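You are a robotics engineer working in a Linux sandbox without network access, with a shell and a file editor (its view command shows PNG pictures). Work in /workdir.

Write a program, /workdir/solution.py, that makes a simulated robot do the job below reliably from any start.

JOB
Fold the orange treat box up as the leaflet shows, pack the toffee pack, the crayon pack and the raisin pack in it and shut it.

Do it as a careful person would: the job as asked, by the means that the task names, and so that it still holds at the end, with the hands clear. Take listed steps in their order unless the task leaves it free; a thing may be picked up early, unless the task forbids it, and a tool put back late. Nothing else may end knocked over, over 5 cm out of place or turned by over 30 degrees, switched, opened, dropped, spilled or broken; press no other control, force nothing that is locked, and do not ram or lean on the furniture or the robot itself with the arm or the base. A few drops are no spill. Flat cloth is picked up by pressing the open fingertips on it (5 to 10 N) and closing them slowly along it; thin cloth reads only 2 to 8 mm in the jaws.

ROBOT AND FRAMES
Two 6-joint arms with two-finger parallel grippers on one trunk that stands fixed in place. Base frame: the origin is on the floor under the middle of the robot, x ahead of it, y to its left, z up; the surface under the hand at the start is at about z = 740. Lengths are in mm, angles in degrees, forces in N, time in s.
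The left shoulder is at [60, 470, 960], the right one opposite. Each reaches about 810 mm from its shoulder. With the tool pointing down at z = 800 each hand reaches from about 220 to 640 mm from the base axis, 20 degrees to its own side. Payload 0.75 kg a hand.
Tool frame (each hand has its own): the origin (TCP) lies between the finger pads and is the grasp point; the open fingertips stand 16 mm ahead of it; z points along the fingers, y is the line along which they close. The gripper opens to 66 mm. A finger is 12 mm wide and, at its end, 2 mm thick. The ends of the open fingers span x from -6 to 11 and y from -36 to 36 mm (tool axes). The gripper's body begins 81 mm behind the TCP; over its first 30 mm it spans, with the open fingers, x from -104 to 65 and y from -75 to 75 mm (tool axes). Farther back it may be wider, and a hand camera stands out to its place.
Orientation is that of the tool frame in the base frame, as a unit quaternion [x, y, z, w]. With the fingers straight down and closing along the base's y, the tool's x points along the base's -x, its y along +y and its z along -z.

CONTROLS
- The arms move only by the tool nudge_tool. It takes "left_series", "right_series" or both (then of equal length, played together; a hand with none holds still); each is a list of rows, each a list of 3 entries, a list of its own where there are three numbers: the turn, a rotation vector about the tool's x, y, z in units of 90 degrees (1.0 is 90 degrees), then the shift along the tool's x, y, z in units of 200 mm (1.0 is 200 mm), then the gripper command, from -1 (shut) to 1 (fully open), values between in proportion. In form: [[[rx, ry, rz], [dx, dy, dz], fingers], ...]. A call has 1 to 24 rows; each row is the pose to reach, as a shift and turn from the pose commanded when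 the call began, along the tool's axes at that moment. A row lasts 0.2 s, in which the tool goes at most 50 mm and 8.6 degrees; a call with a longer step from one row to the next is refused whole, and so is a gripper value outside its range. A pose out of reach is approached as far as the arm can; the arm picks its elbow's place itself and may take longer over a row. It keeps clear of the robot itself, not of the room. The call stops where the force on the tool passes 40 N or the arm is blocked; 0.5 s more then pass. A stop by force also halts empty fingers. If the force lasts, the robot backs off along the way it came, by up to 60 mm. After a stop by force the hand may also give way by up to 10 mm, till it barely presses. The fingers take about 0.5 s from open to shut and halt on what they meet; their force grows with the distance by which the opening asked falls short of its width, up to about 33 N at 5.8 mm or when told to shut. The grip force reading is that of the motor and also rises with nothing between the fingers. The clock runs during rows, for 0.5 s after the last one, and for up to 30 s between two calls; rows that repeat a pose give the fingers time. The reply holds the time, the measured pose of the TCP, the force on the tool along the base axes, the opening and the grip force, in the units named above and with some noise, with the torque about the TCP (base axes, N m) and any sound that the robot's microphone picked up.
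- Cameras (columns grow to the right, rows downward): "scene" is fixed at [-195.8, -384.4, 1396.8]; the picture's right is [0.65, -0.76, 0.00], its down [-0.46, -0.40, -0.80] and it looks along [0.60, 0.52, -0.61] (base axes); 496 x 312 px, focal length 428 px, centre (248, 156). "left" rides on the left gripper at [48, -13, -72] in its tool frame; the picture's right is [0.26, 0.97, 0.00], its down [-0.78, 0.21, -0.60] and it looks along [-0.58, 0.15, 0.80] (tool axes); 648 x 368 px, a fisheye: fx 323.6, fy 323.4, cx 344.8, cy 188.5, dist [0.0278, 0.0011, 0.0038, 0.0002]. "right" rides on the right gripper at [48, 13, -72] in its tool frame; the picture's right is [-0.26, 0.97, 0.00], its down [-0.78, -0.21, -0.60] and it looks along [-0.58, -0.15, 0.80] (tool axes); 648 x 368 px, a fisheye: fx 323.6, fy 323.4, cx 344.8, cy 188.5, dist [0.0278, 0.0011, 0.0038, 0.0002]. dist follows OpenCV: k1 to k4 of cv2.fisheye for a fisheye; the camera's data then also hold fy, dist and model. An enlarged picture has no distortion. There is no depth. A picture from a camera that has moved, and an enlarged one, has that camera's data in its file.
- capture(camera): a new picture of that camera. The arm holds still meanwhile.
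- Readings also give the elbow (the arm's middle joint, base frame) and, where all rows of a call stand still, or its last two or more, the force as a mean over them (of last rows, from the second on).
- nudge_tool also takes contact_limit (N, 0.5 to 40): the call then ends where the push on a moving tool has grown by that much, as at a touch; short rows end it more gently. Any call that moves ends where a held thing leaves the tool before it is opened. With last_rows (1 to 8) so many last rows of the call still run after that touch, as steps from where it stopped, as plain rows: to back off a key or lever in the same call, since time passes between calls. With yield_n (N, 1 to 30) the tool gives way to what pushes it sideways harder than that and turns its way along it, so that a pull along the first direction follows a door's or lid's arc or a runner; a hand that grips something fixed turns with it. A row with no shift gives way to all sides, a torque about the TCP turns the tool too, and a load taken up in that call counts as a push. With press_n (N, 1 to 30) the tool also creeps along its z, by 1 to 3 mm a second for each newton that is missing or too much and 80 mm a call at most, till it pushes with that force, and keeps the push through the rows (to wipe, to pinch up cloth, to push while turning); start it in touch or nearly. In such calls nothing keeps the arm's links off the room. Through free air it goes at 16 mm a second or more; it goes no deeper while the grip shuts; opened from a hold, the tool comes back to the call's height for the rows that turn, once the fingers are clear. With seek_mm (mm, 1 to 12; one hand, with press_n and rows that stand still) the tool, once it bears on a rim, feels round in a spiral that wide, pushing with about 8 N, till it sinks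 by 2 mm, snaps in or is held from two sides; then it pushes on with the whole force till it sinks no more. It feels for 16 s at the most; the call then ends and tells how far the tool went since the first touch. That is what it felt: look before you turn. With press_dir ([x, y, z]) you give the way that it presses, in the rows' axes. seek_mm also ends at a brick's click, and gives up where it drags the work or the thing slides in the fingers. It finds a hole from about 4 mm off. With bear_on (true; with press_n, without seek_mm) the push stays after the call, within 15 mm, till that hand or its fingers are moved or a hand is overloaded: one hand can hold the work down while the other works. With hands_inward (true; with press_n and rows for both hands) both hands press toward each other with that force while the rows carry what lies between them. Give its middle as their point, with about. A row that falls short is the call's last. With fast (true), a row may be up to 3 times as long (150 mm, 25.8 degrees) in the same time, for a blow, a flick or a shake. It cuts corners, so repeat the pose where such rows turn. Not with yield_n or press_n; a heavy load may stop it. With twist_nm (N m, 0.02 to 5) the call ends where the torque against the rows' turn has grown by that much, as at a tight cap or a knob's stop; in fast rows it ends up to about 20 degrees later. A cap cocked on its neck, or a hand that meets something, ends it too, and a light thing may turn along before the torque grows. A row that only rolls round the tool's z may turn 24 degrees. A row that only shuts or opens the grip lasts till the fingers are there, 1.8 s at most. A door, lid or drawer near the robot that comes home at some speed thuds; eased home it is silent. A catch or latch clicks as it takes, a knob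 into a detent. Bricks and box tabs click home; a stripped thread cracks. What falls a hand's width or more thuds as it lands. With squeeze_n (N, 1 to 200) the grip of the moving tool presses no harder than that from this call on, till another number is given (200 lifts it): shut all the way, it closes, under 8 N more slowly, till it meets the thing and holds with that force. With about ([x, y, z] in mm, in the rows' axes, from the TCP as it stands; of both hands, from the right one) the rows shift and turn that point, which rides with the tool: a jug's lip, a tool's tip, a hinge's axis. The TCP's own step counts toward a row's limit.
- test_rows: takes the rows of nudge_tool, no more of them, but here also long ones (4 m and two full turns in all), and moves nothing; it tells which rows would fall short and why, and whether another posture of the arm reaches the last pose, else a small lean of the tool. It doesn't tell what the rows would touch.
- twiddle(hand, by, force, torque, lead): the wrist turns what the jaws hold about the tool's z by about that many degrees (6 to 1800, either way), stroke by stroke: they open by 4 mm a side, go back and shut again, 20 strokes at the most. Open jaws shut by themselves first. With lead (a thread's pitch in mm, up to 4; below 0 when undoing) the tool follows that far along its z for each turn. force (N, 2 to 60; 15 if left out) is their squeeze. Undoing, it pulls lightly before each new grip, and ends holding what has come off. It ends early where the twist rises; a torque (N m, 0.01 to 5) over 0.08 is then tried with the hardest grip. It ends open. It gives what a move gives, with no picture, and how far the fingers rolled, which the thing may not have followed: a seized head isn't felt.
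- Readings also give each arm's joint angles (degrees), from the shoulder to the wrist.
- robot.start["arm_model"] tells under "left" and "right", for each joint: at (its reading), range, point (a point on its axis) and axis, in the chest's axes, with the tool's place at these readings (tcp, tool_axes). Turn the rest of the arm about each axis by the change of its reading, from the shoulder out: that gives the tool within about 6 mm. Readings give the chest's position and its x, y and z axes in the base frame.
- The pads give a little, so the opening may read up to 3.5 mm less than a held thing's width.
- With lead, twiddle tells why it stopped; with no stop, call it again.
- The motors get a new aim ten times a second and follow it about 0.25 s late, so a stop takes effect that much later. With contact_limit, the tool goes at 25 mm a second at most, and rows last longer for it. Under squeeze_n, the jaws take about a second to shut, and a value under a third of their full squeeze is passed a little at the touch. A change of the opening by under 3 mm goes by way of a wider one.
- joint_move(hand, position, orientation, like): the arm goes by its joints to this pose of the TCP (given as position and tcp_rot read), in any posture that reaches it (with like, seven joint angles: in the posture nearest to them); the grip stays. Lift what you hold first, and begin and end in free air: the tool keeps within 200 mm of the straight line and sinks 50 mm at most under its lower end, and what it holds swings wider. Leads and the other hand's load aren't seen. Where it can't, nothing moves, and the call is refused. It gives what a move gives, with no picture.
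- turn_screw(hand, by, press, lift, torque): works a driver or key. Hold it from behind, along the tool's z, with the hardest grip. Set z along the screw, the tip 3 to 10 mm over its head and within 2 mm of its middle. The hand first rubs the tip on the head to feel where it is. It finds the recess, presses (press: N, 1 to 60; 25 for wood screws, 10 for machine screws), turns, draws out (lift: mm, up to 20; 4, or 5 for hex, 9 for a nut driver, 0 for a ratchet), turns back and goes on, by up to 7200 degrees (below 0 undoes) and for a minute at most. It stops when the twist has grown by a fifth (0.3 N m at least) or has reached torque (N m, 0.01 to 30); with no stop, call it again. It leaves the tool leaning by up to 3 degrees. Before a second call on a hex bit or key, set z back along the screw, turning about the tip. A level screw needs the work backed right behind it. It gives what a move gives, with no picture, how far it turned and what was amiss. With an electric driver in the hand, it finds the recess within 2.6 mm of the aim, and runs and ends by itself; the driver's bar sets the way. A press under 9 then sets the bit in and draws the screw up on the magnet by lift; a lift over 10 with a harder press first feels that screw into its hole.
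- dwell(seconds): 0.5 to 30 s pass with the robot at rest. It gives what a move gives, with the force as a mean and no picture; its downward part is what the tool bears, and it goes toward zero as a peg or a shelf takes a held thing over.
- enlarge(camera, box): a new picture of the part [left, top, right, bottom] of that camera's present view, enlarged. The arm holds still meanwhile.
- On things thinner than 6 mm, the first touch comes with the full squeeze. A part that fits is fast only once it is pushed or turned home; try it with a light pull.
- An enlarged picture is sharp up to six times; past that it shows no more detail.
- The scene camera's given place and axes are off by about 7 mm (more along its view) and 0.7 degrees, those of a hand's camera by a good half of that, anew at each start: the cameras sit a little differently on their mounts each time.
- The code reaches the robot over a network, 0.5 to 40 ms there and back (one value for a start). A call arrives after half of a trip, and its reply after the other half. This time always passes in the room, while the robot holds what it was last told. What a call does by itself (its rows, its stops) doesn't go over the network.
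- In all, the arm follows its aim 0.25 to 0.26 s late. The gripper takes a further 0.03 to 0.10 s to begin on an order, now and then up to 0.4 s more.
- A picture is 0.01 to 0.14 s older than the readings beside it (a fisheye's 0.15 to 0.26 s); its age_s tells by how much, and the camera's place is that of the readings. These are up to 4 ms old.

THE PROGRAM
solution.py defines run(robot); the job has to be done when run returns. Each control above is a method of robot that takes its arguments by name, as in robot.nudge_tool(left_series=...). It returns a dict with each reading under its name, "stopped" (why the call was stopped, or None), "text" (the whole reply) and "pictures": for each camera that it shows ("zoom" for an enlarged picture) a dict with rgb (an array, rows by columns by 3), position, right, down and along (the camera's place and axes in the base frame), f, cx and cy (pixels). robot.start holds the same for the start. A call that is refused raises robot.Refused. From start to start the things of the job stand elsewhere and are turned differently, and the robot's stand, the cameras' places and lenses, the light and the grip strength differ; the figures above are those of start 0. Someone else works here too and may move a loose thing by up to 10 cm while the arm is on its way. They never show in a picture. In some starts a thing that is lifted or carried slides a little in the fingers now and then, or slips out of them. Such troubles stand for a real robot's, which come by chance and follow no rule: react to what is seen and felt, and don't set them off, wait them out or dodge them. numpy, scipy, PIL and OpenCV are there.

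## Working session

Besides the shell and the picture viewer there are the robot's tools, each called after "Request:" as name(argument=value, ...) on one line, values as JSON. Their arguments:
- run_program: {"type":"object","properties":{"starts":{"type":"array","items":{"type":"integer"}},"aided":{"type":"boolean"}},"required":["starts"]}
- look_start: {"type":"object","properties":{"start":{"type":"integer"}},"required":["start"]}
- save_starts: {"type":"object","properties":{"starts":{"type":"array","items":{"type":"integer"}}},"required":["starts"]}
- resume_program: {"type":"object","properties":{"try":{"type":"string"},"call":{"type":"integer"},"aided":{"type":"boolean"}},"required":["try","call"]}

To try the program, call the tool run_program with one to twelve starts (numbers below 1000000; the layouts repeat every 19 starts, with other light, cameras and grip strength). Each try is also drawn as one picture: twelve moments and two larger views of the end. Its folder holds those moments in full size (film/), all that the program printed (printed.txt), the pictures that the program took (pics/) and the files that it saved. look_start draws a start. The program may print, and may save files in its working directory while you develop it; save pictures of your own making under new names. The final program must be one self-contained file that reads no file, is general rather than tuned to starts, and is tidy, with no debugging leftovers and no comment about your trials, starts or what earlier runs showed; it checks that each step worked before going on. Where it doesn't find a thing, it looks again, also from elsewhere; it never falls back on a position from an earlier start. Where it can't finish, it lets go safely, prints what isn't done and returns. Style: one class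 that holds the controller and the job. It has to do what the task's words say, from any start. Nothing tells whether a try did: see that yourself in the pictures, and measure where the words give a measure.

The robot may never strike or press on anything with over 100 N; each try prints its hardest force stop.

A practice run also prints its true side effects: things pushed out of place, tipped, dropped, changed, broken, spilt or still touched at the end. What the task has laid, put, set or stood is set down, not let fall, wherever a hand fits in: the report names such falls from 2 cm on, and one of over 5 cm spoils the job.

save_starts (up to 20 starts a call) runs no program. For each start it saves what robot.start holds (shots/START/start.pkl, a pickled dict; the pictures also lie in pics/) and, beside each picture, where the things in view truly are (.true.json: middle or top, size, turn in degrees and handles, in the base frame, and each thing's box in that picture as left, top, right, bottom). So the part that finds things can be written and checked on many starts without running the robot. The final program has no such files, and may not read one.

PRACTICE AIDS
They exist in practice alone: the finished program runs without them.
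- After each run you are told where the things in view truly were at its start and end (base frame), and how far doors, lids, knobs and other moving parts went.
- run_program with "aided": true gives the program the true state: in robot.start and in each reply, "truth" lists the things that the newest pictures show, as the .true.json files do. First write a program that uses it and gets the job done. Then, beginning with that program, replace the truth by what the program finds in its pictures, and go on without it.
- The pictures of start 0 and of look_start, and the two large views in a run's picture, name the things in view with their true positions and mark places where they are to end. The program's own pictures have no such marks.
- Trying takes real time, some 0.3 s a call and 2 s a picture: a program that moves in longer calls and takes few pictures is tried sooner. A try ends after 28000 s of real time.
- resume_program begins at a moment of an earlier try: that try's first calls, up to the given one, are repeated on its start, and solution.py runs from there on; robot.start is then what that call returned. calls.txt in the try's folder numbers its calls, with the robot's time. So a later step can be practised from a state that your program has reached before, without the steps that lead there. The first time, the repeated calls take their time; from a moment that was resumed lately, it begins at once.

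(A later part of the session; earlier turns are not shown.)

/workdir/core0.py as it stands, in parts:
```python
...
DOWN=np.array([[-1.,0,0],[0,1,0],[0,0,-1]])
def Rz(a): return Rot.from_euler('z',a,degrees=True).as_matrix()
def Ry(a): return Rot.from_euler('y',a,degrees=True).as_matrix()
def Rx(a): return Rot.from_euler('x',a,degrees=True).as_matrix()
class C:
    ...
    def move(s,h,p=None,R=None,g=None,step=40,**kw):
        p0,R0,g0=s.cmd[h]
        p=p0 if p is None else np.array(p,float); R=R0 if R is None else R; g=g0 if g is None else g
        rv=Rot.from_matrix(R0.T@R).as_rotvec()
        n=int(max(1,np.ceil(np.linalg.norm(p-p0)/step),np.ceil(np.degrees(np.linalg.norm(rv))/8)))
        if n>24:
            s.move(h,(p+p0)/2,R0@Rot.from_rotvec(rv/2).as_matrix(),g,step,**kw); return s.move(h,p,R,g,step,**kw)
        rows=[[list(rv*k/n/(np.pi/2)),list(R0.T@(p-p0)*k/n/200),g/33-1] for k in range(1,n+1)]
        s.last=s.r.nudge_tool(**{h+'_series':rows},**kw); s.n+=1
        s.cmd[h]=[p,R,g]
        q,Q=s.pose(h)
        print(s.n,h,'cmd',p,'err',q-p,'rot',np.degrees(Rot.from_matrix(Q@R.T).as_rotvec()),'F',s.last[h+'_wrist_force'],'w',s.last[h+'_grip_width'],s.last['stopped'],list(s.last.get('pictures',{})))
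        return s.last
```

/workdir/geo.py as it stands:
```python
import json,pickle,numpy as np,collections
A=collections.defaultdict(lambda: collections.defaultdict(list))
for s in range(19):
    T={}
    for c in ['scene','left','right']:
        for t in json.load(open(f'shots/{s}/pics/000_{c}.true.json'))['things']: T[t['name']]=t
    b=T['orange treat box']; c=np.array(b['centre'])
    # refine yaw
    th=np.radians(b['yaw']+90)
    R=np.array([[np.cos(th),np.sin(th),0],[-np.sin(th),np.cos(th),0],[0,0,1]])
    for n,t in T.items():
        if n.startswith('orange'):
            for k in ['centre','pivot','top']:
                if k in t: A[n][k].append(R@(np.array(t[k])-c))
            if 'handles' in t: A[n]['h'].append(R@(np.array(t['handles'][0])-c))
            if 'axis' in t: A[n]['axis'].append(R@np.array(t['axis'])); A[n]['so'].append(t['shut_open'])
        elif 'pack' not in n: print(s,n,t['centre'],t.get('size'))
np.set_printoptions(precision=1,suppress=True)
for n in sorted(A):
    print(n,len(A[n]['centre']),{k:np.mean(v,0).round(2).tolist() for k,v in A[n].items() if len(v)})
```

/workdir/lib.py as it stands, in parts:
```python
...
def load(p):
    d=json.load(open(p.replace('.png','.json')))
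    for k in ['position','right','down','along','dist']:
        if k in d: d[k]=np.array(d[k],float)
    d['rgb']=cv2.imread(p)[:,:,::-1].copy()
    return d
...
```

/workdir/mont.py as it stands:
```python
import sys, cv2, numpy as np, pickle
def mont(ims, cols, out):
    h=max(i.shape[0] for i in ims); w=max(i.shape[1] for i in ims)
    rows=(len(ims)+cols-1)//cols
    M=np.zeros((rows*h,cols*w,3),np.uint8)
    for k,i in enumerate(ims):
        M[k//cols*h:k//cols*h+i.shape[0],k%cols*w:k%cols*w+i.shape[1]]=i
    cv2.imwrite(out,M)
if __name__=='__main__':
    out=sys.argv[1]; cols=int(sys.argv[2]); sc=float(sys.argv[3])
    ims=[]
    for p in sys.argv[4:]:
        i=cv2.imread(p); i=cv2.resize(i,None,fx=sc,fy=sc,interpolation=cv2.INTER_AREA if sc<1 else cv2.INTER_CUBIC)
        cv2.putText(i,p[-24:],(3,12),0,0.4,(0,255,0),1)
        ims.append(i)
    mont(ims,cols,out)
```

Request:
run_program(starts=[18])

```text
start 18: the program ran to its end; ended at 35 s after 53 calls; force stops 0; side effects: none; picture: runs/004_start18/film.png
truly, at the start (base frame, mm): orange treat box middle [406.0, 111.0, 741.0], turned -64.0 degrees; toffee pack middle [359.0, -102.0, 749.0], turned -63.0 degrees; orange treat box inside top [410.0, 113.0, 743.0], turned -64.0 degrees; crayon pack middle [472.0, -165.0, 748.0], turned -81.0 degrees; raisin pack middle [488.0, -102.0, 749.0], turned -63.0 degrees; orange treat box left front ear middle [295.0, 171.0, 741.0], turned to -0.0 degrees (shut 90.0, open 0.0); orange treat box front wall middle [338.0, 79.0, 741.0], turned to 0.0 degrees (shut 90.0, open 0.0); orange treat box left outer wall middle [360.0, 209.0, 741.0], turned to -0.0 degrees (shut 90.0, open 0.0); orange treat box left wall top middle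 [348.0, 234.0, 741.0], turned to -0.0 degrees (shut 90.0, open 0.0); orange treat box right front ear middle [383.0, -13.0, 741.0], turned to -0.0 degrees (shut 90.0, open 0.0); orange treat box left inner wall middle [336.0, 258.0, 741.0], turned to 0.0 degrees (shut 90.0, open 0.0); orange treat box right inner wall middle [477.0, -36.0, 741.0], turned to 0.0 degrees (shut 90.0, open 0.0); mug middle [647.0, -330.0, 927.0], turned -160.0 degrees; orange treat box left back ear middle [430.0, 236.0, 741.0], turned to 0.0 degrees (shut 90.0, open 0.0); orange treat box right wall top middle [465.0, -11.0, 741.0], turned to -0.0 degrees (shut 90.0, open 0.0); orange treat box back wall middle [475.0, 144.0, 741.0], turned to -0.0 degrees (shut 90.0, open 0.0)
truly, at the end (base frame, mm): orange treat box middle [406.0, 111.0, 741.0], turned -64.0 degrees; toffee pack middle [359.0, -102.0, 749.0], turned -63.0 degrees; orange treat box inside top [410.0, 113.0, 743.0], turned -64.0 degrees; crayon pack middle [472.0, -165.0, 748.0], turned -81.0 degrees; raisin pack middle [488.0, -102.0, 749.0], turned -63.0 degrees; orange treat box front wall middle [338.0, 79.0, 741.0], turned to 0.0 degrees (shut 90.0, open 0.0); orange treat box back wall middle [475.0, 144.0, 741.0], turned to -0.0 degrees (shut 90.0, open 0.0); orange treat box left outer wall middle [360.0, 209.0, 741.0], turned to -0.0 degrees (shut 90.0, open 0.0); orange treat box left front ear middle [295.0, 171.0, 741.0], turned to -0.0 degrees (shut 90.0, open 0.0); orange treat box left back ear middle [430.0, 236.0, 741.0], turned to 0.0 degrees (shut 90.0, open 0.0); orange treat box left wall top middle [348.0, 234.0, 741.0], turned to -0.0 degrees (shut 90.0, open 0.0); orange treat box right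 outer wall middle [453.0, 14.0, 741.0], turned to -0.0 degrees (shut 90.0, open 0.0); orange treat box right front ear middle [383.0, -13.0, 741.0], turned to -0.0 degrees (shut 90.0, open 0.0); orange treat box right back ear middle [518.0, 51.0, 741.0], turned to 0.0 degrees (shut 90.0, open 0.0); orange treat box left inner wall middle [336.0, 258.0, 741.0], turned to 0.0 degrees (shut 90.0, open 0.0); orange treat box right wall top middle [465.0, -11.0, 741.0], turned to -0.0 degrees (shut 90.0, open 0.0)
truly, parts that move: orange treat box left front ear turns from 90 (shut) to 0 (open) degrees: -0 at the start, -0 to -0 on the way, -0 at the end; orange treat box front wall turns from 90 (shut) to 0 (open) degrees: 0 at the start, 0 to 0 on the way, 0 at the end; orange treat box left outer wall turns from 90 (shut) to 0 (open) degrees: -0 at the start, -0 to -0 on the way, -0 at the end; orange treat box left wall top turns from 90 (shut) to 0 (open) degrees: -0 at the start, -0 to -0 on the way, -0 at the end; orange treat box right front ear turns from 90 (shut) to 0 (open) degrees: -0 at the start, -0 to -0 on the way, -0 at the end; orange treat box left inner wall turns from 90 (shut) to 0 (open) degrees: 0 at the start, 0 to 0 on the way, 0 at the end; orange treat box right inner wall turns from 90 (shut) to 0 (open) degrees: 0 at the start, 0 to 0 on the way, 0 at the end; orange treat box left back ear turns from 90 (shut) to 0 (open) degrees: 0 at the start, 0 to 0 on the way, 0 at the end
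6. 110. 800.] err [ 1.6  0.2 -1.5] rot [-0.   0.2  0.2] F [2.1, -2.3, 0.3] w 66.0 None []
20 left cmd [404. 110. 800.] err [ 0.8  0.5 -3.7] rot [0.2 0.3 0.1] F [2.3, -3.2, 0.5] w 66.0 None []
21 left cmd [402. 110. 800.] err [ 0.4  0.3 -4.9] rot [0.2 0.4 0.1] F [2.8, -3.3, -0.6] w 66.0 None []
22 left cmd [400. 110. 800.] err [-0.7  0.7 -7.5] rot [0.5 0.6 0.2] F [3.4, -4.1, -0.6] w 66.0 None []
23 left cmd [400. 112. 800.] err [-2.1  0.2 -9.3] rot [0.6 0.8 0.2] F [3.7, -4.5, -1.8] w 66.0 None []
24 left cmd [400. 114. 800.] err [ -3.7   0.  -11.3] rot [0.7 0.9 0.2] F [4.3, -3.4, -1.1] w 66.0 None []
25 left cmd [400. 116. 800.] err [ -3.8   0.3 -13.2] rot [1.  1.  0.2] F [4.2, -4.4, -1.7] w 66.0 None []
26 left cmd [400. 118. 800.] err [ -4.   -0.2 -12.9] rot [1.  1.1 0.2] F [4.3, -4.6, -1.5] w 66.0 None []
27 left cmd [400. 120. 800.] err [ -4.    0.5 -12.7] rot [1.  1.1 0.2] F [4.6, -4.7, -1.9] w 66.0 None []
28 left cmd [400. 122. 800.] err [ -4.2   0.2 -13.4] rot [1.  1.1 0.2] F [4.7, -4.7, -1.6] w 66.0 None []
29 left cmd [400. 122. 802.] err [ -4.1   0.7 -14. ] rot [0.9 1.1 0.2] F [4.4, -4.6, -1.7] w 66.0 None []
30 left cmd [400. 122. 804.] err [ -3.1   0.3 -13.4] rot [0.6 0.8 0.2] F [4.4, -3.9, -2.1] w 66.0 None []
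31 left cmd [400. 122. 806.] err [ -3.5   0.7 -15.2] rot [0.9 0.9 0.2] F [2.9, -2.5, -3.6] w 66.0 None []
32 left cmd [400. 122. 808.] err [ -4.3   1.3 -15.4] rot [1.  1.  0.2] F [1.8, -1.8, -1.3] w 66.0 None []
33 left cmd [400. 122. 810.] err [ -4.3   1.4 -14.5] rot [1.  1.  0.2] F [1.1, -1.7, -2.2] w 66.0 None []
34 left cmd [400. 122. 812.] err [ -4.2   1.5 -15.3] rot [1.  1.  0.2] F [1.9, -1.0, -1.6] w 66.0 None []
35 left cmd [400. 122. 810.] err [ -4.1   1.5 -12.9] rot [1.  1.  0.2] F [2.0, -1.7, -1.9] w 66.0 None []
36 left cmd [400. 122. 808.] err [ -4.    1.5 -10.8] rot [1.  1.  0.2] F [2.3, -2.5, -1.1] w 66.0 None []
37 left cmd [400. 122. 806.] err [-3.4  1.3 -8.6] rot [0.8 0.8 0.2] F [1.7, -2.0, -0.9] w 66.0 None []
38 left cmd [400. 122. 804.] err [-2.1  0.5 -6.6] rot [0.5 0.6 0.2] F [2.5, -2.3, -0.6] w 66.0 None []
39 left cmd [400. 122. 802.] err [-1.4 -0.1 -4.8] rot [0.2 0.4 0.2] F [1.5, -2.4, 0.1] w 66.0 None []
40 left cmd [400. 122. 800.] err [-0.9 -0.6 -2.8] rot [0.1 0.2 0.2] F [1.9, -2.8, -0.2] w 66.0 None []
41 left cmd [400. 122. 798.] err [-0.5 -1.5 -0.7] rot [-0.2 -0.   0.2] F [2.2, -1.9, 1.0] w 66.0 None []
42 left cmd [400. 122. 796.] err [-0.2 -1.8  1.2] rot [-0.2 -0.1  0.2] F [0.1, -0.8, 1.0] w 66.0 None []
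```

```bash
cd /workdir; d=$(ls -d runs/* | tail -1); cat $d/printed.txt; ls $d/pics/*.png; python3 mont.py v/a.png 3 1.2 $d/pics/*_zoom.png;  python3 mont.py v/b.png 3 1 $d/pics/*_left.png
```

```text
1 left cmd [400. 110. 950.] err [-3.3  0.7  2.7] rot [ 0.1  0.2 -0.1] F [-3.4, 3.4, -0.6] w 66.0 None []
t: 1.3
left_position: [396.7, 110.7, 952.7]
left_tcp_rot: [0.001, 1.0, 0.001, -0.002]
left_wrist_force: [-3.4, 3.4, -0.6]
left_wrist_torque: [0.1, 0.09, 0.01]
left_grip_width: 66.0
left_gripper_force: 0.0
left_joint angles: [46.8, 28.7, 0.0, 69.4, 0.1, 82.2, 46.6]
left_elbow: [193.8, 327.1, 1195.0]
right_position: [367.4, -199.8, 1002.4]
right_tcp_rot: [0.0, 1.0, -0.004, -0.004]
right_wrist_force: [-1.1, -0.4, 0.1]
right_wrist_torque: [0.07, -0.1, -0.01]
right_grip_width: 66.0
right_gripper_force: 0.0
right_joint angles: [41.3, 10.8, 0.0, 87.2, 0.0, 82.7, 41.3]
right_elbow: [146.0, -393.9, 1244.1]
left joints allow a turn about the tool's z of: [220.0, -120.0]
chest position: [-0.1, 0.0, 960.0]
chest axes: [[1.0, 0.0, 0.0], [0.0, 1.0, 0.0], [0.0, 0.0, 1.0]]
dict_keys(['stopped', 'text', 't', 'left_position', 'left_tcp_rot', 'left_wrist_force', 'left_wrist_torque', 'left_grip_width', 'left_gripper_force', 'left_joint angles', 'left_elbow', 'right_position', 'right_tcp_rot', 'right_wrist_force', 'right_wrist_torque', 'right_grip_width', 'right_gripper_force', 'right_joint angles', 'right_elbow', "left joints allow a turn about the tool's z of", 'chest position', 'chest axes', 'pictures'])
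2 right cmd [ 350. -200. 1000.] err [ 4.   0.8 -7.5] rot [-0.8  0.8  0. ] F [3.1, 4.2, 1.3] w 66.0 None []
3 left cmd [400. 110. 800.] err [ 1.1 -3.7  8.5] rot [-0.6 -0.3 -0.2] F [1.0, -1.2, 2.0] w 66.0 None []
taken
dict_keys(['stopped', 'text', 'taken', 'pictures'])
4 left cmd [400. 110. 800.] err [ 1.2 -2.3  5.1] rot [-0.7 -0.3 -0.3] F [0.8, -2.0, 1.0] w 0.0 None []
5 left cmd [400. 110. 800.] err [ 1.  -2.2  4.6] rot [-0.6 -0.3  0.2] F [-1.5, 0.8, 0.5] w 0.0 None []
6 left cmd [400. 110. 800.] err [ 1.2 -1.9  4.5] rot [-0.6 -0.4  0.1] F [-0.7, 1.2, 1.0] w 66.0 None []
7 left cmd [402. 110. 800.] err [-0.7 -1.9  4.4] rot [-0.6 -0.4  0.1] F [-2.9, 3.4, 0.9] w 66.0 None []
8 left cmd [404. 110. 800.] err [-1.5 -1.5  3.5] rot [-0.6 -0.4  0.2] F [-4.1, 3.6, 0.3] w 66.0 None []
9 left cmd [406. 110. 800.] err [-1.4 -1.8  3.6] rot [-0.5 -0.3  0.2] F [-3.9, 3.1, 0.1] w 66.0 None []
10 left cmd [408. 110. 800.] err [-1.2 -2.   3.2] rot [-0.5 -0.3  0.2] F [-3.5, 3.8, 0.7] w 66.0 None []
11 left cmd [410. 110. 800.] err [-1.9 -2.3  4.3] rot [-0.5 -0.3  0.2] F [-3.7, 4.1, 0.1] w 66.0 None []
12 left cmd [412. 110. 800.] err [-2.1 -1.7  3.9] rot [-0.5 -0.3  0.2] F [-3.9, 3.3, 1.3] w 66.0 None []
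13 left cmd [414. 110. 800.] err [-1.9 -1.9  3.9] rot [-0.5 -0.3  0.2] F [-4.0, 3.9, -0.6] w 66.0 None []
14 left cmd [416. 110. 800.] err [-2.6 -1.1  3.9] rot [-0.5 -0.3  0.2] F [-3.9, 3.9, 1.3] w 66.0 None []
15 left cmd [414. 110. 800.] err [-0.5 -1.2  4. ] rot [-0.6 -0.4  0.2] F [-1.9, 1.7, 1.1] w 66.0 None []
16 left cmd [412. 110. 800.] err [ 1.5 -1.2  3.9] rot [-0.5 -0.3  0.2] F [-0.3, 0.4, 1.2] w 66.0 None []
17 left cmd [410. 110. 800.] err [ 2.7 -1.   3.2] rot [-0.4 -0.2  0.2] F [1.2, -0.6, 0.8] w 66.0 None []
18 left cmd [408. 110. 800.] err [ 2.2 -0.6  1.5] rot [-0.2 -0.1  0.1] F [2.1, -1.9, 1.0] w 66.0 None []
19 left cmd [406. 110. 800.] err [ 1.6  0.2 -1.5] rot [-0.   0.2  0.2] F [2.1, -2.3, 0.3] w 66.0 None []
20 left cmd [404. 110. 800.] err [ 0.8  0.5 -3.7] rot [0.2 0.3 0.1] F [2.3, -3.2, 0.5] w 66.0 None []
21 left cmd [402. 110. 800.] err [ 0.4  0.3 -4.9] rot [0.2 0.4 0.1] F [2.8, -3.3, -0.6] w 66.0 None []
22 left cmd [400. 110. 800.] err [-0.7  0.7 -7.5] rot [0.5 0.6 0.2] F [3.4, -4.1, -0.6] w 66.0 None []
23 left cmd [400. 112. 800.] err [-2.1  0.2 -9.3] rot [0.6 0.8 0.2] F [3.7, -4.5, -1.8] w 66.0 None []
24 left cmd [400. 114. 800.] err [ -3.7   0.  -11.3] rot [0.7 0.9 0.2] F [4.3, -3.4, -1.1] w 66.0 None []
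25 left cmd [400. 116. 800.] err [ -3.8   0.3 -13.2] rot [1.  1.  0.2] F [4.2, -4.4, -1.7] w 66.0 None []
26 left cmd [400. 118. 800.] err [ -4.   -0.2 -12.9] rot [1.  1.1 0.2] F [4.3, -4.6, -1.5] w 66.0 None []
27 left cmd [400. 120. 800.] err [ -4.    0.5 -12.7] rot [1.  1.1 0.2] F [4.6, -4.7, -1.9] w 66.0 None []
28 left cmd [400. 122. 800.] err [ -4.2   0.2 -13.4] rot [1.  1.1 0.2] F [4.7, -4.7, -1.6] w 66.0 None []
29 left cmd [400. 122. 802.] err [ -4.1   0.7 -14. ] rot [0.9 1.1 0.2] F [4.4, -4.6, -1.7] w 66.0 None []
30 left cmd [400. 122. 804.] err [ -3.1   0.3 -13.4] rot [0.6 0.8 0.2] F [4.4, -3.9, -2.1] w 66.0 None []
31 left cmd [400. 122. 806.] err [ -3.5   0.7 -15.2] rot [0.9 0.9 0.2] F [2.9, -2.5, -3.6] w 66.0 None []
32 left cmd [400. 122. 808.] err [ -4.3   1.3 -15.4] rot [1.  1.  0.2] F [1.8, -1.8, -1.3] w 66.0 None []
33 left cmd [400. 122. 810.] err [ -4.3   1.4 -14.5] rot [1.  1.  0.2] F [1.1, -1.7, -2.2] w 66.0 None []
34 left cmd [400. 122. 812.] err [ -4.2   1.5 -15.3] rot [1.  1.  0.2] F [1.9, -1.0, -1.6] w 66.0 None []
35 left cmd [400. 122. 810.] err [ -4.1   1.5 -12.9] rot [1.  1.  0.2] F [2.0, -1.7, -1.9] w 66.0 None []
36 left cmd [400. 122. 808.] err [ -4.    1.5 -10.8] rot [1.  1.  0.2] F [2.3, -2.5, -1.1] w 66.0 None []
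37 left cmd [400. 122. 806.] err [-3.4  1.3 -8.6] rot [0.8 0.8 0.2] F [1.7, -2.0, -0.9] w 66.0 None []
38 left cmd [400. 122. 804.] err [-2.1  0.5 -6.6] rot [0.5 0.6 0.2] F [2.5, -2.3, -0.6] w 66.0 None []
39 left cmd [400. 122. 802.] err [-1.4 -0.1 -4.8] rot [0.2 0.4 0.2] F [1.5, -2.4, 0.1] w 66.0 None []
40 left cmd [400. 122. 800.] err [-0.9 -0.6 -2.8] rot [0.1 0.2 0.2] F [1.9, -2.8, -0.2] w 66.0 None []
41 left cmd [400. 122. 798.] err [-0.5 -1.5 -0.7] rot [-0.2 -0.   0.2] F [2.2, -1.9, 1.0] w 66.0 None []
42 left cmd [400. 122. 796.] err [-0.2 -1.8  1.2] rot [-0.2 -0.1  0.2] F [0.1, -0.8, 1.0] w 66.0 None []
runs/004_start18/pics/000_left.png
runs/004_start18/pics/000_right.png
runs/004_start18/pics/000_scene.png
runs/004_start18/pics/002_left.png
runs/004_start18/pics/005_left.png
runs/004_start18/pics/006_zoom.png
runs/004_start18/pics/008_left.png
runs/004_start18/pics/009_zoom.png
runs/004_start18/pics/012_left.png
runs/004_start18/pics/013_zoom.png
runs/004_start18/pics/014_zoom.png
runs/004_start18/pics/016_left.png
runs/004_start18/pics/017_zoom.png
runs/004_start18/pics/018_zoom.png
```

View /workdir/v/a.png

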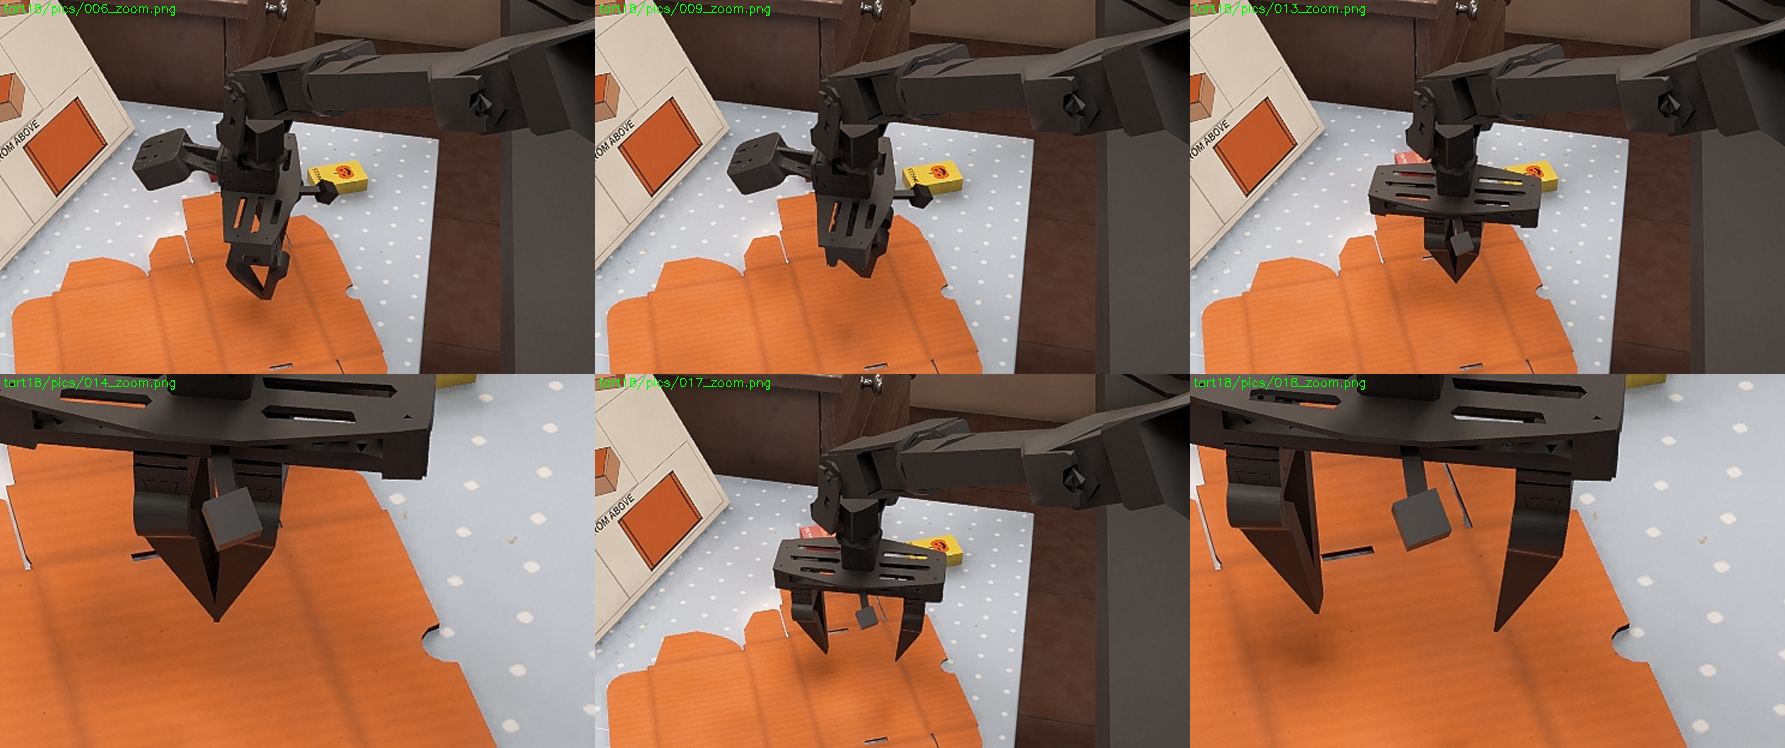

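View /workdir/v/b.png

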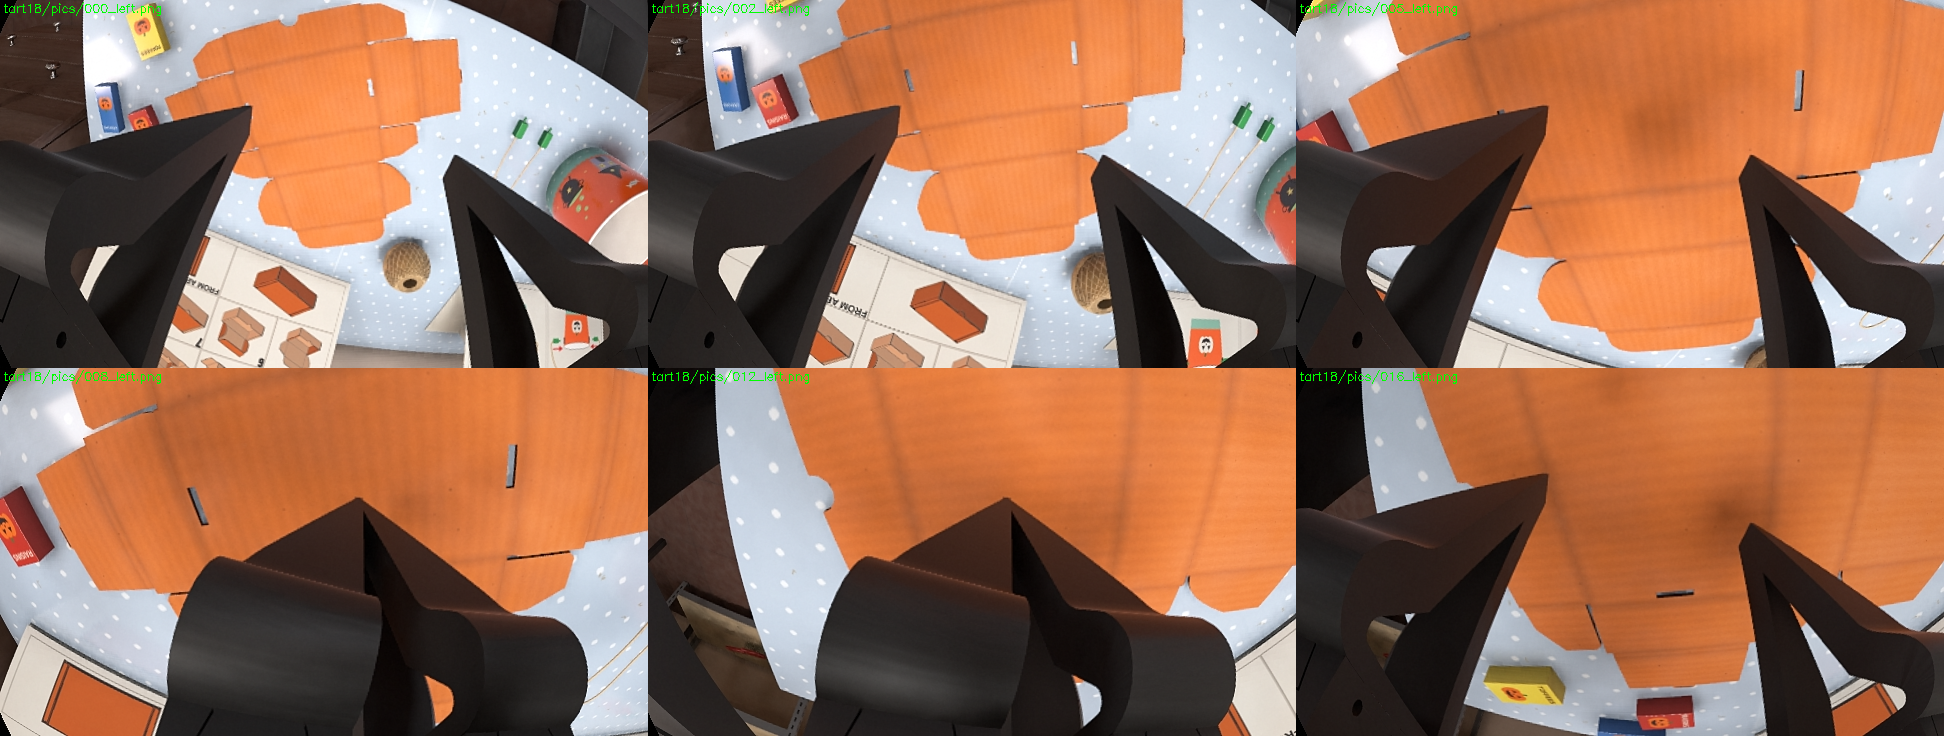

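```bash
cd /workdir
sed -i 's/        print(s.n,h,/        s.log.append(dict(h=h,p=p,R=R,g=g,r={k:v for k,v in s.last.items() if k!="text"}))\n        if s.v: print(s.n,h,/; s/s.n=0$/s.n=0; s.log=[]; s.v=0/' core0.py
cat core0.py - > solution.py <<'E'
def run(robot):
    c=C(robot); rng=np.random.default_rng(1)
    b=[t for t in robot.start['truth'] if t['name']=='orange treat box'][0]
    B=np.array(b['centre'])
    pics=[]
    for h,o,sg in(('left','right',1),('right','left',-1)):
        c.move(o,[300,-sg*300+50,1060],DOWN)
        for k in range(22):
            yaw=rng.uniform(-100,100); 
            R=Rx(rng.uniform(-30,10)*sg*(k>6))@Ry(rng.uniform(-30,10)*(k>6))@Rz(yaw)@DOWN
            p=B+[rng.uniform(-70,20),rng.uniform(-70,70),rng.uniform(60,200) if k else 200]
            c.move(h,p,R)
            r=robot.capture(camera=h); pics.append((len(c.log)-1,r['pictures'][h]))
            for j in range(3):
                c.move(h,c.cmd[h][0]+rng.normal(0,8,3),Rot.from_rotvec(rng.normal(0,0.03,3)).as_matrix()@c.cmd[h][1])
        for g in (66,50,33,16,0):
            c.move(h,B+[0,0,60],DOWN,g=g); c.move(h); r=robot.capture(camera=h); pics.append((len(c.log)-1,r['pictures'][h]))
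        c.move(h,B+[0,0,250],DOWN,g=66)
    pickle.dump(dict(log=c.log,pics=pics,start=robot.start),open('data.pkl','wb'))
E
```

```text
(no output)
```

Request:
run_program(starts=[5], aided=true)

```text
start 5: the program ran to its end; ended at 234 s after 254 calls; force stops 0; side effects: none; picture: runs/005_start5/film.png
truly, at the start (base frame, mm): orange treat box middle [399.0, 89.0, 741.0], turned -88.0 degrees; toffee pack middle [337.0, -168.0, 749.0], turned -99.0 degrees; orange treat box inside top [403.0, 89.0, 743.0], turned -88.0 degrees; crayon pack middle [540.0, -110.0, 748.0], turned -93.0 degrees; raisin pack middle [519.0, -186.0, 749.0], turned -90.0 degrees; orange treat box back wall middle [475.0, 91.0, 741.0], turned to -0.0 degrees (shut 90.0, open 0.0); orange treat box front wall middle [323.0, 86.0, 741.0], turned to 0.0 degrees (shut 90.0, open 0.0); orange treat box left outer wall middle [395.0, 197.0, 741.0], turned to -0.0 degrees (shut 90.0, open 0.0); orange treat box left back ear middle [470.0, 193.0, 741.0], turned to 0.0 degrees (shut 90.0, open 0.0); orange treat box left front ear middle [321.0, 188.0, 741.0], turned to -0.0 degrees (shut 90.0, open 0.0); orange treat box left wall top middle [394.0, 224.0, 741.0], turned to -0.0 degrees (shut 90.0, open 0.0); orange treat box right outer wall middle [403.0, -19.0, 741.0], turned to -0.0 degrees (shut 90.0, open 0.0); orange treat box left inner wall middle [393.0, 251.0, 741.0], turned to 0.0 degrees (shut 90.0, open 0.0); orange treat box right back ear middle [477.0, -11.0, 741.0], turned to 0.0 degrees (shut 90.0, open 0.0); orange treat box right front ear middle [328.0, -16.0, 741.0], turned to -0.0 degrees (shut 90.0, open 0.0); orange treat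 box lid middle [549.0, 94.0, 741.0], turned to -0.0 degrees (shut 90.0, open 0.0)
truly, at the end (base frame, mm): orange treat box middle [399.0, 89.0, 741.0], turned -88.0 degrees; toffee pack middle [337.0, -168.0, 749.0], turned -99.0 degrees; orange treat box inside top [403.0, 89.0, 743.0], turned -88.0 degrees; crayon pack middle [540.0, -110.0, 748.0], turned -93.0 degrees; raisin pack middle [519.0, -186.0, 749.0], turned -90.0 degrees; orange treat box right front ear middle [328.0, -16.0, 741.0], turned to -0.0 degrees (shut 90.0, open 0.0); orange treat box front wall middle [323.0, 86.0, 741.0], turned to 0.0 degrees (shut 90.0, open 0.0); orange treat box right outer wall middle [403.0, -19.0, 741.0], turned to -0.0 degrees (shut 90.0, open 0.0); orange treat box right wall top middle [404.0, -47.0, 741.0], turned to -0.0 degrees (shut 90.0, open 0.0); orange treat box right inner wall middle [405.0, -74.0, 741.0], turned to 0.0 degrees (shut 90.0, open 0.0); orange treat box left front ear middle [321.0, 188.0, 741.0], turned to -0.0 degrees (shut 90.0, open 0.0); orange treat box right back ear middle [477.0, -11.0, 741.0], turned to 0.0 degrees (shut 90.0, open 0.0); orange treat box back wall middle [475.0, 91.0, 741.0], turned to -0.0 degrees (shut 90.0, open 0.0); orange treat box left outer wall middle [395.0, 197.0, 741.0], turned to -0.0 degrees (shut 90.0, open 0.0); orange treat box left wall top middle [394.0, 224.0, 741.0], turned to -0.0 degrees (shut 90.0, open 0.0); orange treat box left back ear middle [470.0, 193.0, 741.0], turned to 0.0 degrees (shut 90.0, open 0.0)
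truly, parts that move: orange treat box back wall turns from 90 (shut) to 0 (open) degrees: -0 at the start, -0 to -0 on the way, -0 at the end; orange treat box front wall turns from 90 (shut) to 0 (open) degrees: 0 at the start, 0 to 0 on the way, 0 at the end; orange treat box left outer wall turns from 90 (shut) to 0 (open) degrees: -0 at the start, -0 to -0 on the way, -0 at the end; orange treat box left back ear turns from 90 (shut) to 0 (open) degrees: 0 at the start, 0 to 0 on the way, 0 at the end; orange treat box left front ear turns from 90 (shut) to 0 (open) degrees: -0 at the start, -0 to -0 on the way, -0 at the end; orange treat box left wall top turns from 90 (shut) to 0 (open) degrees: -0 at the start, -0 to -0 on the way, -0 at the end; orange treat box right outer wall turns from 90 (shut) to 0 (open) degrees: -0 at the start, -0 to -0 on the way, -0 at the end; orange treat box left inner wall turns from 90 (shut) to 0 (open) degrees: 0 at the start, 0 to 0 on the way, 0 at the end
```

```bash
cd /workdir; ls runs/005_start5; cat > kin0.py <<'E'
import numpy as np
from scipy.spatial.transform import Rotation as Rot
J=[0,1,3,4,5,6]
def rot(v):
    t=np.linalg.norm(v)
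    if t<1e-12: return np.eye(3)
    k=v/t; K=np.array([[0,-k[2],k[1]],[k[2],0,-k[0]],[-k[1],k[0],0]])
    return np.eye(3)+np.sin(t)*K+(1-np.cos(t))*K@K
class Kin:
    def __init__(s,start,h):
        m=start['arm_model'][h]; c=np.array(start['chest position'])
        s.q0=np.radians(m['at'])[J]; s.pt=np.array(m['point'])[J]+c; s.ax=np.array(m['axis'])[J]
        s.ax/=np.linalg.norm(s.ax,axis=1)[:,None]
        s.p0=np.array(m['tcp'])+c; s.R0=Rot.from_matrix(np.array(m['tool_axes']).T).as_matrix()
    def fk(s,q,jac=False):
        R=np.eye(3);t=np.zeros(3);A=[];P=[]
        for a,p,d in zip(s.ax,s.pt,q-s.q0):
            A.append(R@a);P.append(R@p+t)
            E=rot(a*d); t=t+R@(p-E@p); R=R@E
        p=R@s.p0+t; R=R@s.R0
        if jac:
            A=np.array(A);P=np.array(P)
            return p,R,np.vstack([np.cross(A,p-P).T,A.T]),P,A
        return p,R
    def ik(s,p,R,q):
        q=q.copy()
        for i in range(30):
            a,B,Jm,_,_=s.fk(q,True)
            e=np.r_[p-a,Rot.from_matrix(R@B.T).as_rotvec()]
            d=np.linalg.solve(Jm,e); q+=d*min(1,0.3/np.abs(d).max().clip(1e-9))
            if np.abs(d).max()<1e-6: break
        return q
E
cat > t.py <<'E'
import pickle,sys
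from kin0 import *
import matplotlib; matplotlib.use('Agg')
import matplotlib.pyplot as plt
np.set_printoptions(precision=2,suppress=True,linewidth=200)
D=pickle.load(open('runs/005_start5/data.pkl','rb'))
fig,ax=plt.subplots(2,6,figsize=(18,6))
for i,h in enumerate(['left','right']):
    K=Kin(D['start'],h); prev=K.q0; E=[];DQ=[];FE=[];QM=[]
    for l in D['log']:
        if l['h']!=h: continue
        q=np.radians(l['r'][h+'_joint angles'])[J]
        p,R=K.fk(q); FE.append(p-l['r'][h+'_position'])
        q=K.ik(np.array(l['r'][h+'_position']),Rot.from_quat(l['r'][h+'_tcp_rot']).as_matrix(),q)
        qc=K.ik(l['p'],l['R'],q)
        E.append(np.degrees(q-qc)); DQ.append(np.degrees(qc-prev)); prev=q
    E=np.array(E);DQ=np.array(DQ);print(np.mean(FE,0),np.std(FE,0))
    for j in range(6): ax[i,j].plot(np.arcsinh(DQ[:,j]),E[:,j],'.'); ax[i,j].grid()
plt.tight_layout();plt.savefig('v/a.png',dpi=90)
E
python3 t.py
```

```text
calls.txt
data.pkl
film
film.png
pics
printed.txt
solution.pyTraceback (most recent call last):
  File "/workdir/t.py", line 3, in <module>
    import matplotlib; matplotlib.use('Agg')
    ^^^^^^^^^^^^^^^^^
ModuleNotFoundError: No module named 'matplotlib'
```

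View /workdir/v/a.png

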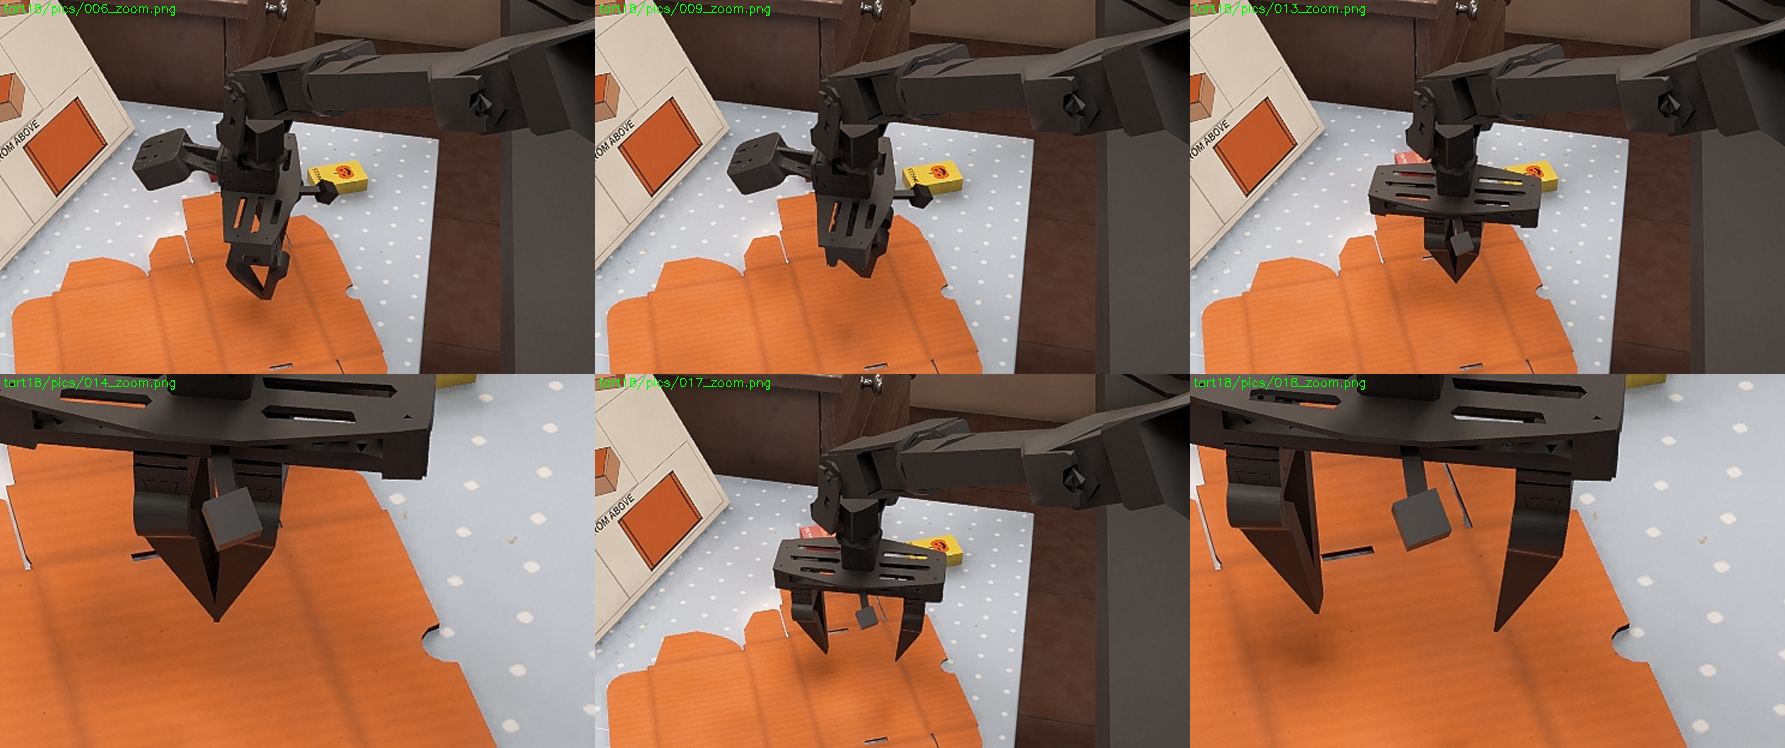

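```bash
cd /workdir; cat > plot.py <<'E'
import cv2,numpy as np
from mont import mont
COL=[(200,0,0),(0,0,220),(0,150,0),(0,140,220),(160,0,160),(0,0,0)]
def plot(series,title='',w=300,h=240,line=False):
    im=np.full((h,w,3),255,np.uint8)
    X=np.concatenate([np.asarray(s[0],float) for s in series]);Y=np.concatenate([np.asarray(s[1],float) for s in series])
    x0,x1,y0,y1=X.min(),X.max()+1e-9,Y.min(),Y.max()+1e-9
    f=lambda x,y:(int(35+(x-x0)/(x1-x0)*(w-45)),int(h-20-(y-y0)/(y1-y0)*(h-40)))
    for t in np.linspace(0,1,5):
        y=y0+t*(y1-y0); cv2.line(im,f(x0,y),f(x1,y),(225,225,225)); cv2.putText(im,'%.3g'%y,(0,f(x0,y)[1]+4),0,0.33,(0,0,0))
        x=x0+t*(x1-x0); cv2.putText(im,'%.3g'%x,(f(x,y0)[0]-14,h-4),0,0.33,(0,0,0))
    if y0<0<y1: cv2.line(im,f(x0,0),f(x1,0),(130,130,130))
    if x0<0<x1: cv2.line(im,f(0,y0),f(0,y1),(130,130,130))
    for k,s in enumerate(series):
        P=[f(x,y) for x,y in zip(*s)]
        for p in P: cv2.circle(im,p,2,COL[k%6],-1)
        if line: cv2.polylines(im,[np.array(P)],False,COL[k%6])
    cv2.putText(im,title,(40,12),0,0.4,(0,0,0)); return im
E
cat > t.py <<'E'
import pickle,sys
from kin0 import *
from plot import *
np.set_printoptions(precision=2,suppress=True,linewidth=200)
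D=pickle.load(open('runs/005_start5/data.pkl','rb'))
ims=[]
for i,h in enumerate(['left','right']):
    K=Kin(D['start'],h); prev=K.q0; E=[];DQ=[];FE=[];QM=[]
    for l in D['log']:
        if l['h']!=h: continue
        q=np.radians(l['r'][h+'_joint angles'])[J]
        p,R=K.fk(q); FE.append(p-l['r'][h+'_position'])
        q=K.ik(np.array(l['r'][h+'_position']),Rot.from_quat(l['r'][h+'_tcp_rot']).as_matrix(),q)
        qc=K.ik(l['p'],l['R'],q)
        E.append(np.degrees(q-qc)); DQ.append(np.degrees(qc-prev)); prev=q
    E=np.array(E);DQ=np.array(DQ);print(np.mean(FE,0),np.std(FE,0))
    for j in range(6): ims.append(plot([(np.arcsinh(DQ[:,j]),E[:,j])],h+str(j)))
mont(ims,6,'v/a.png')
E
python3 t.py
```

```text
[ 0.06 -0.02  0.24] [0.23 0.25 0.32]
[0.15 0.04 0.33] [0.3  0.24 0.33]
```

View /workdir/v/a.png

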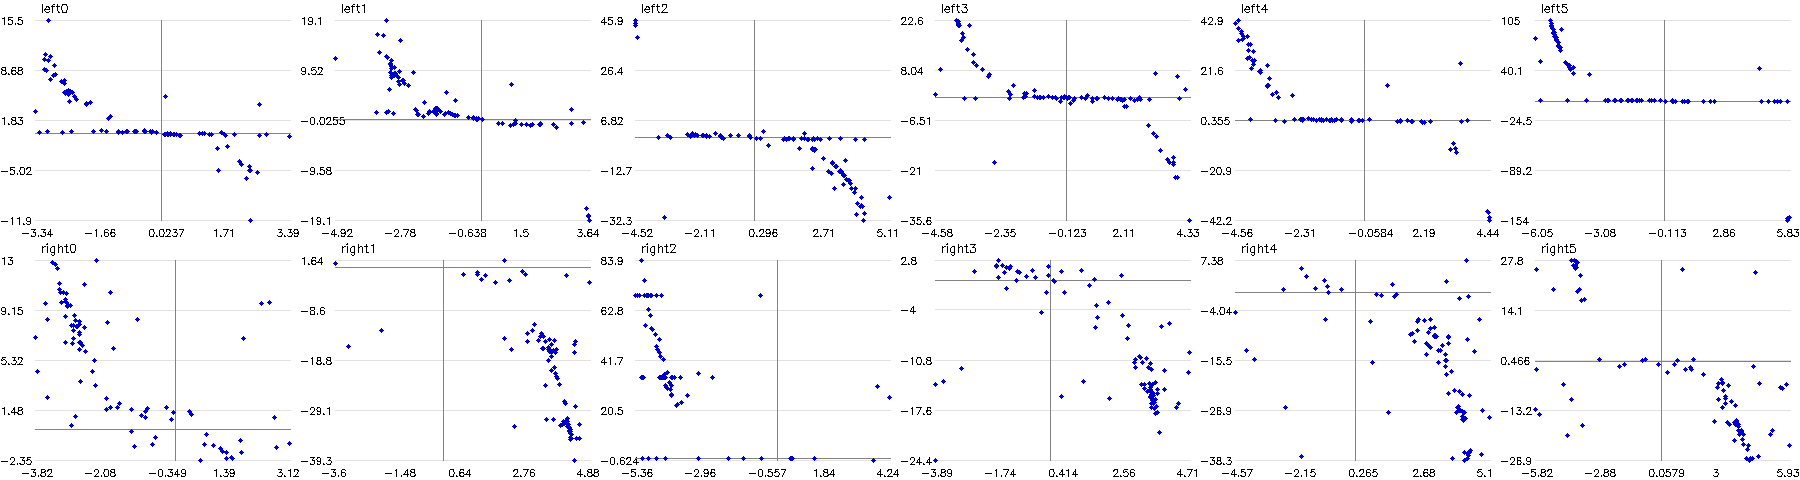

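```bash
cd /workdir; cat > t2.py <<'E'
import pickle,sys
from kin0 import *
np.set_printoptions(precision=1,suppress=True,linewidth=200)
D=pickle.load(open('runs/005_start5/data.pkl','rb'))
last={'left':0,'right':0}
for k,l in enumerate(D['log']):
    h=l['h'];r=l['r']
    e=np.array(r[h+'_position'])-l['p']; a=np.degrees(Rot.from_matrix(Rot.from_quat(r[h+'_tcp_rot']).as_matrix()@l['R'].T).as_rotvec())
    n=np.linalg.norm(e)+3*np.linalg.norm(a)
    if abs(n-last[h])>60 and n>last[h] or r['stopped']: print(k,h,l['p'],l['R'][:,2],e,a,r['stopped'],r[h+'_joint angles'],[x for x in r if x not in D['log'][0]['r']])
    last[h]=n
E
python3 t2.py | head -20
```

```text
49 left [414.2  67.9 906.7] [ 0.1  0.1 -1. ] [-80.4   7.8 -53.9] [  17.3    1.  -158.2] None [57.6, 25.7, 0.0, 95.8, -7.8, 47.1, 175.0] ['left hand out of reach, approached as far as the arm can', "left joints allow a turn about the tool's z of"]
100 left [ 300.  350. 1060.] [ 0.  0. -1.] [ -73.6 -124.3   78.2] [ 2.1 24.1 47.3] None [42.1, -5.4, 0.0, 84.4, 22.0, 111.3, 96.2] ["left joints allow a turn about the tool's z of"]
109 right [403.7 144.3 839.1] [ 0.  0. -1.] [-33.7 -89.4   7.6] [  3.4   1.  -24.6] None [58.7, 68.6, 0.0, 15.2, 2.2, 93.2, 57.1] ['right hand out of reach, approached as far as the arm can']
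145 right [336.  149.7 934.2] [ 0.2 -0.1 -1. ] [-127.3 -110.9  -33.9] [-16.1  -9.3  27.2] None [83.0, 47.3, 0.0, 50.8, -25.5, 92.7, 37.1] []
```

```bash
cd /workdir; sed -i "s/for l in D\['log'\]:/for l in (D['log'][:48] if h=='left' else D['log'][:108]):/" t.py; python3 t.py; python3 - <<'E'
import cv2
i=cv2.imread('/workdir/v/a.png'); cv2.imwrite('/workdir/v/a.png',i[:240])
E
```

```text
[0.06 0.06 0.19] [0.22 0.24 0.3 ]
[0.19 0.13 0.32] [0.21 0.21 0.34]
```

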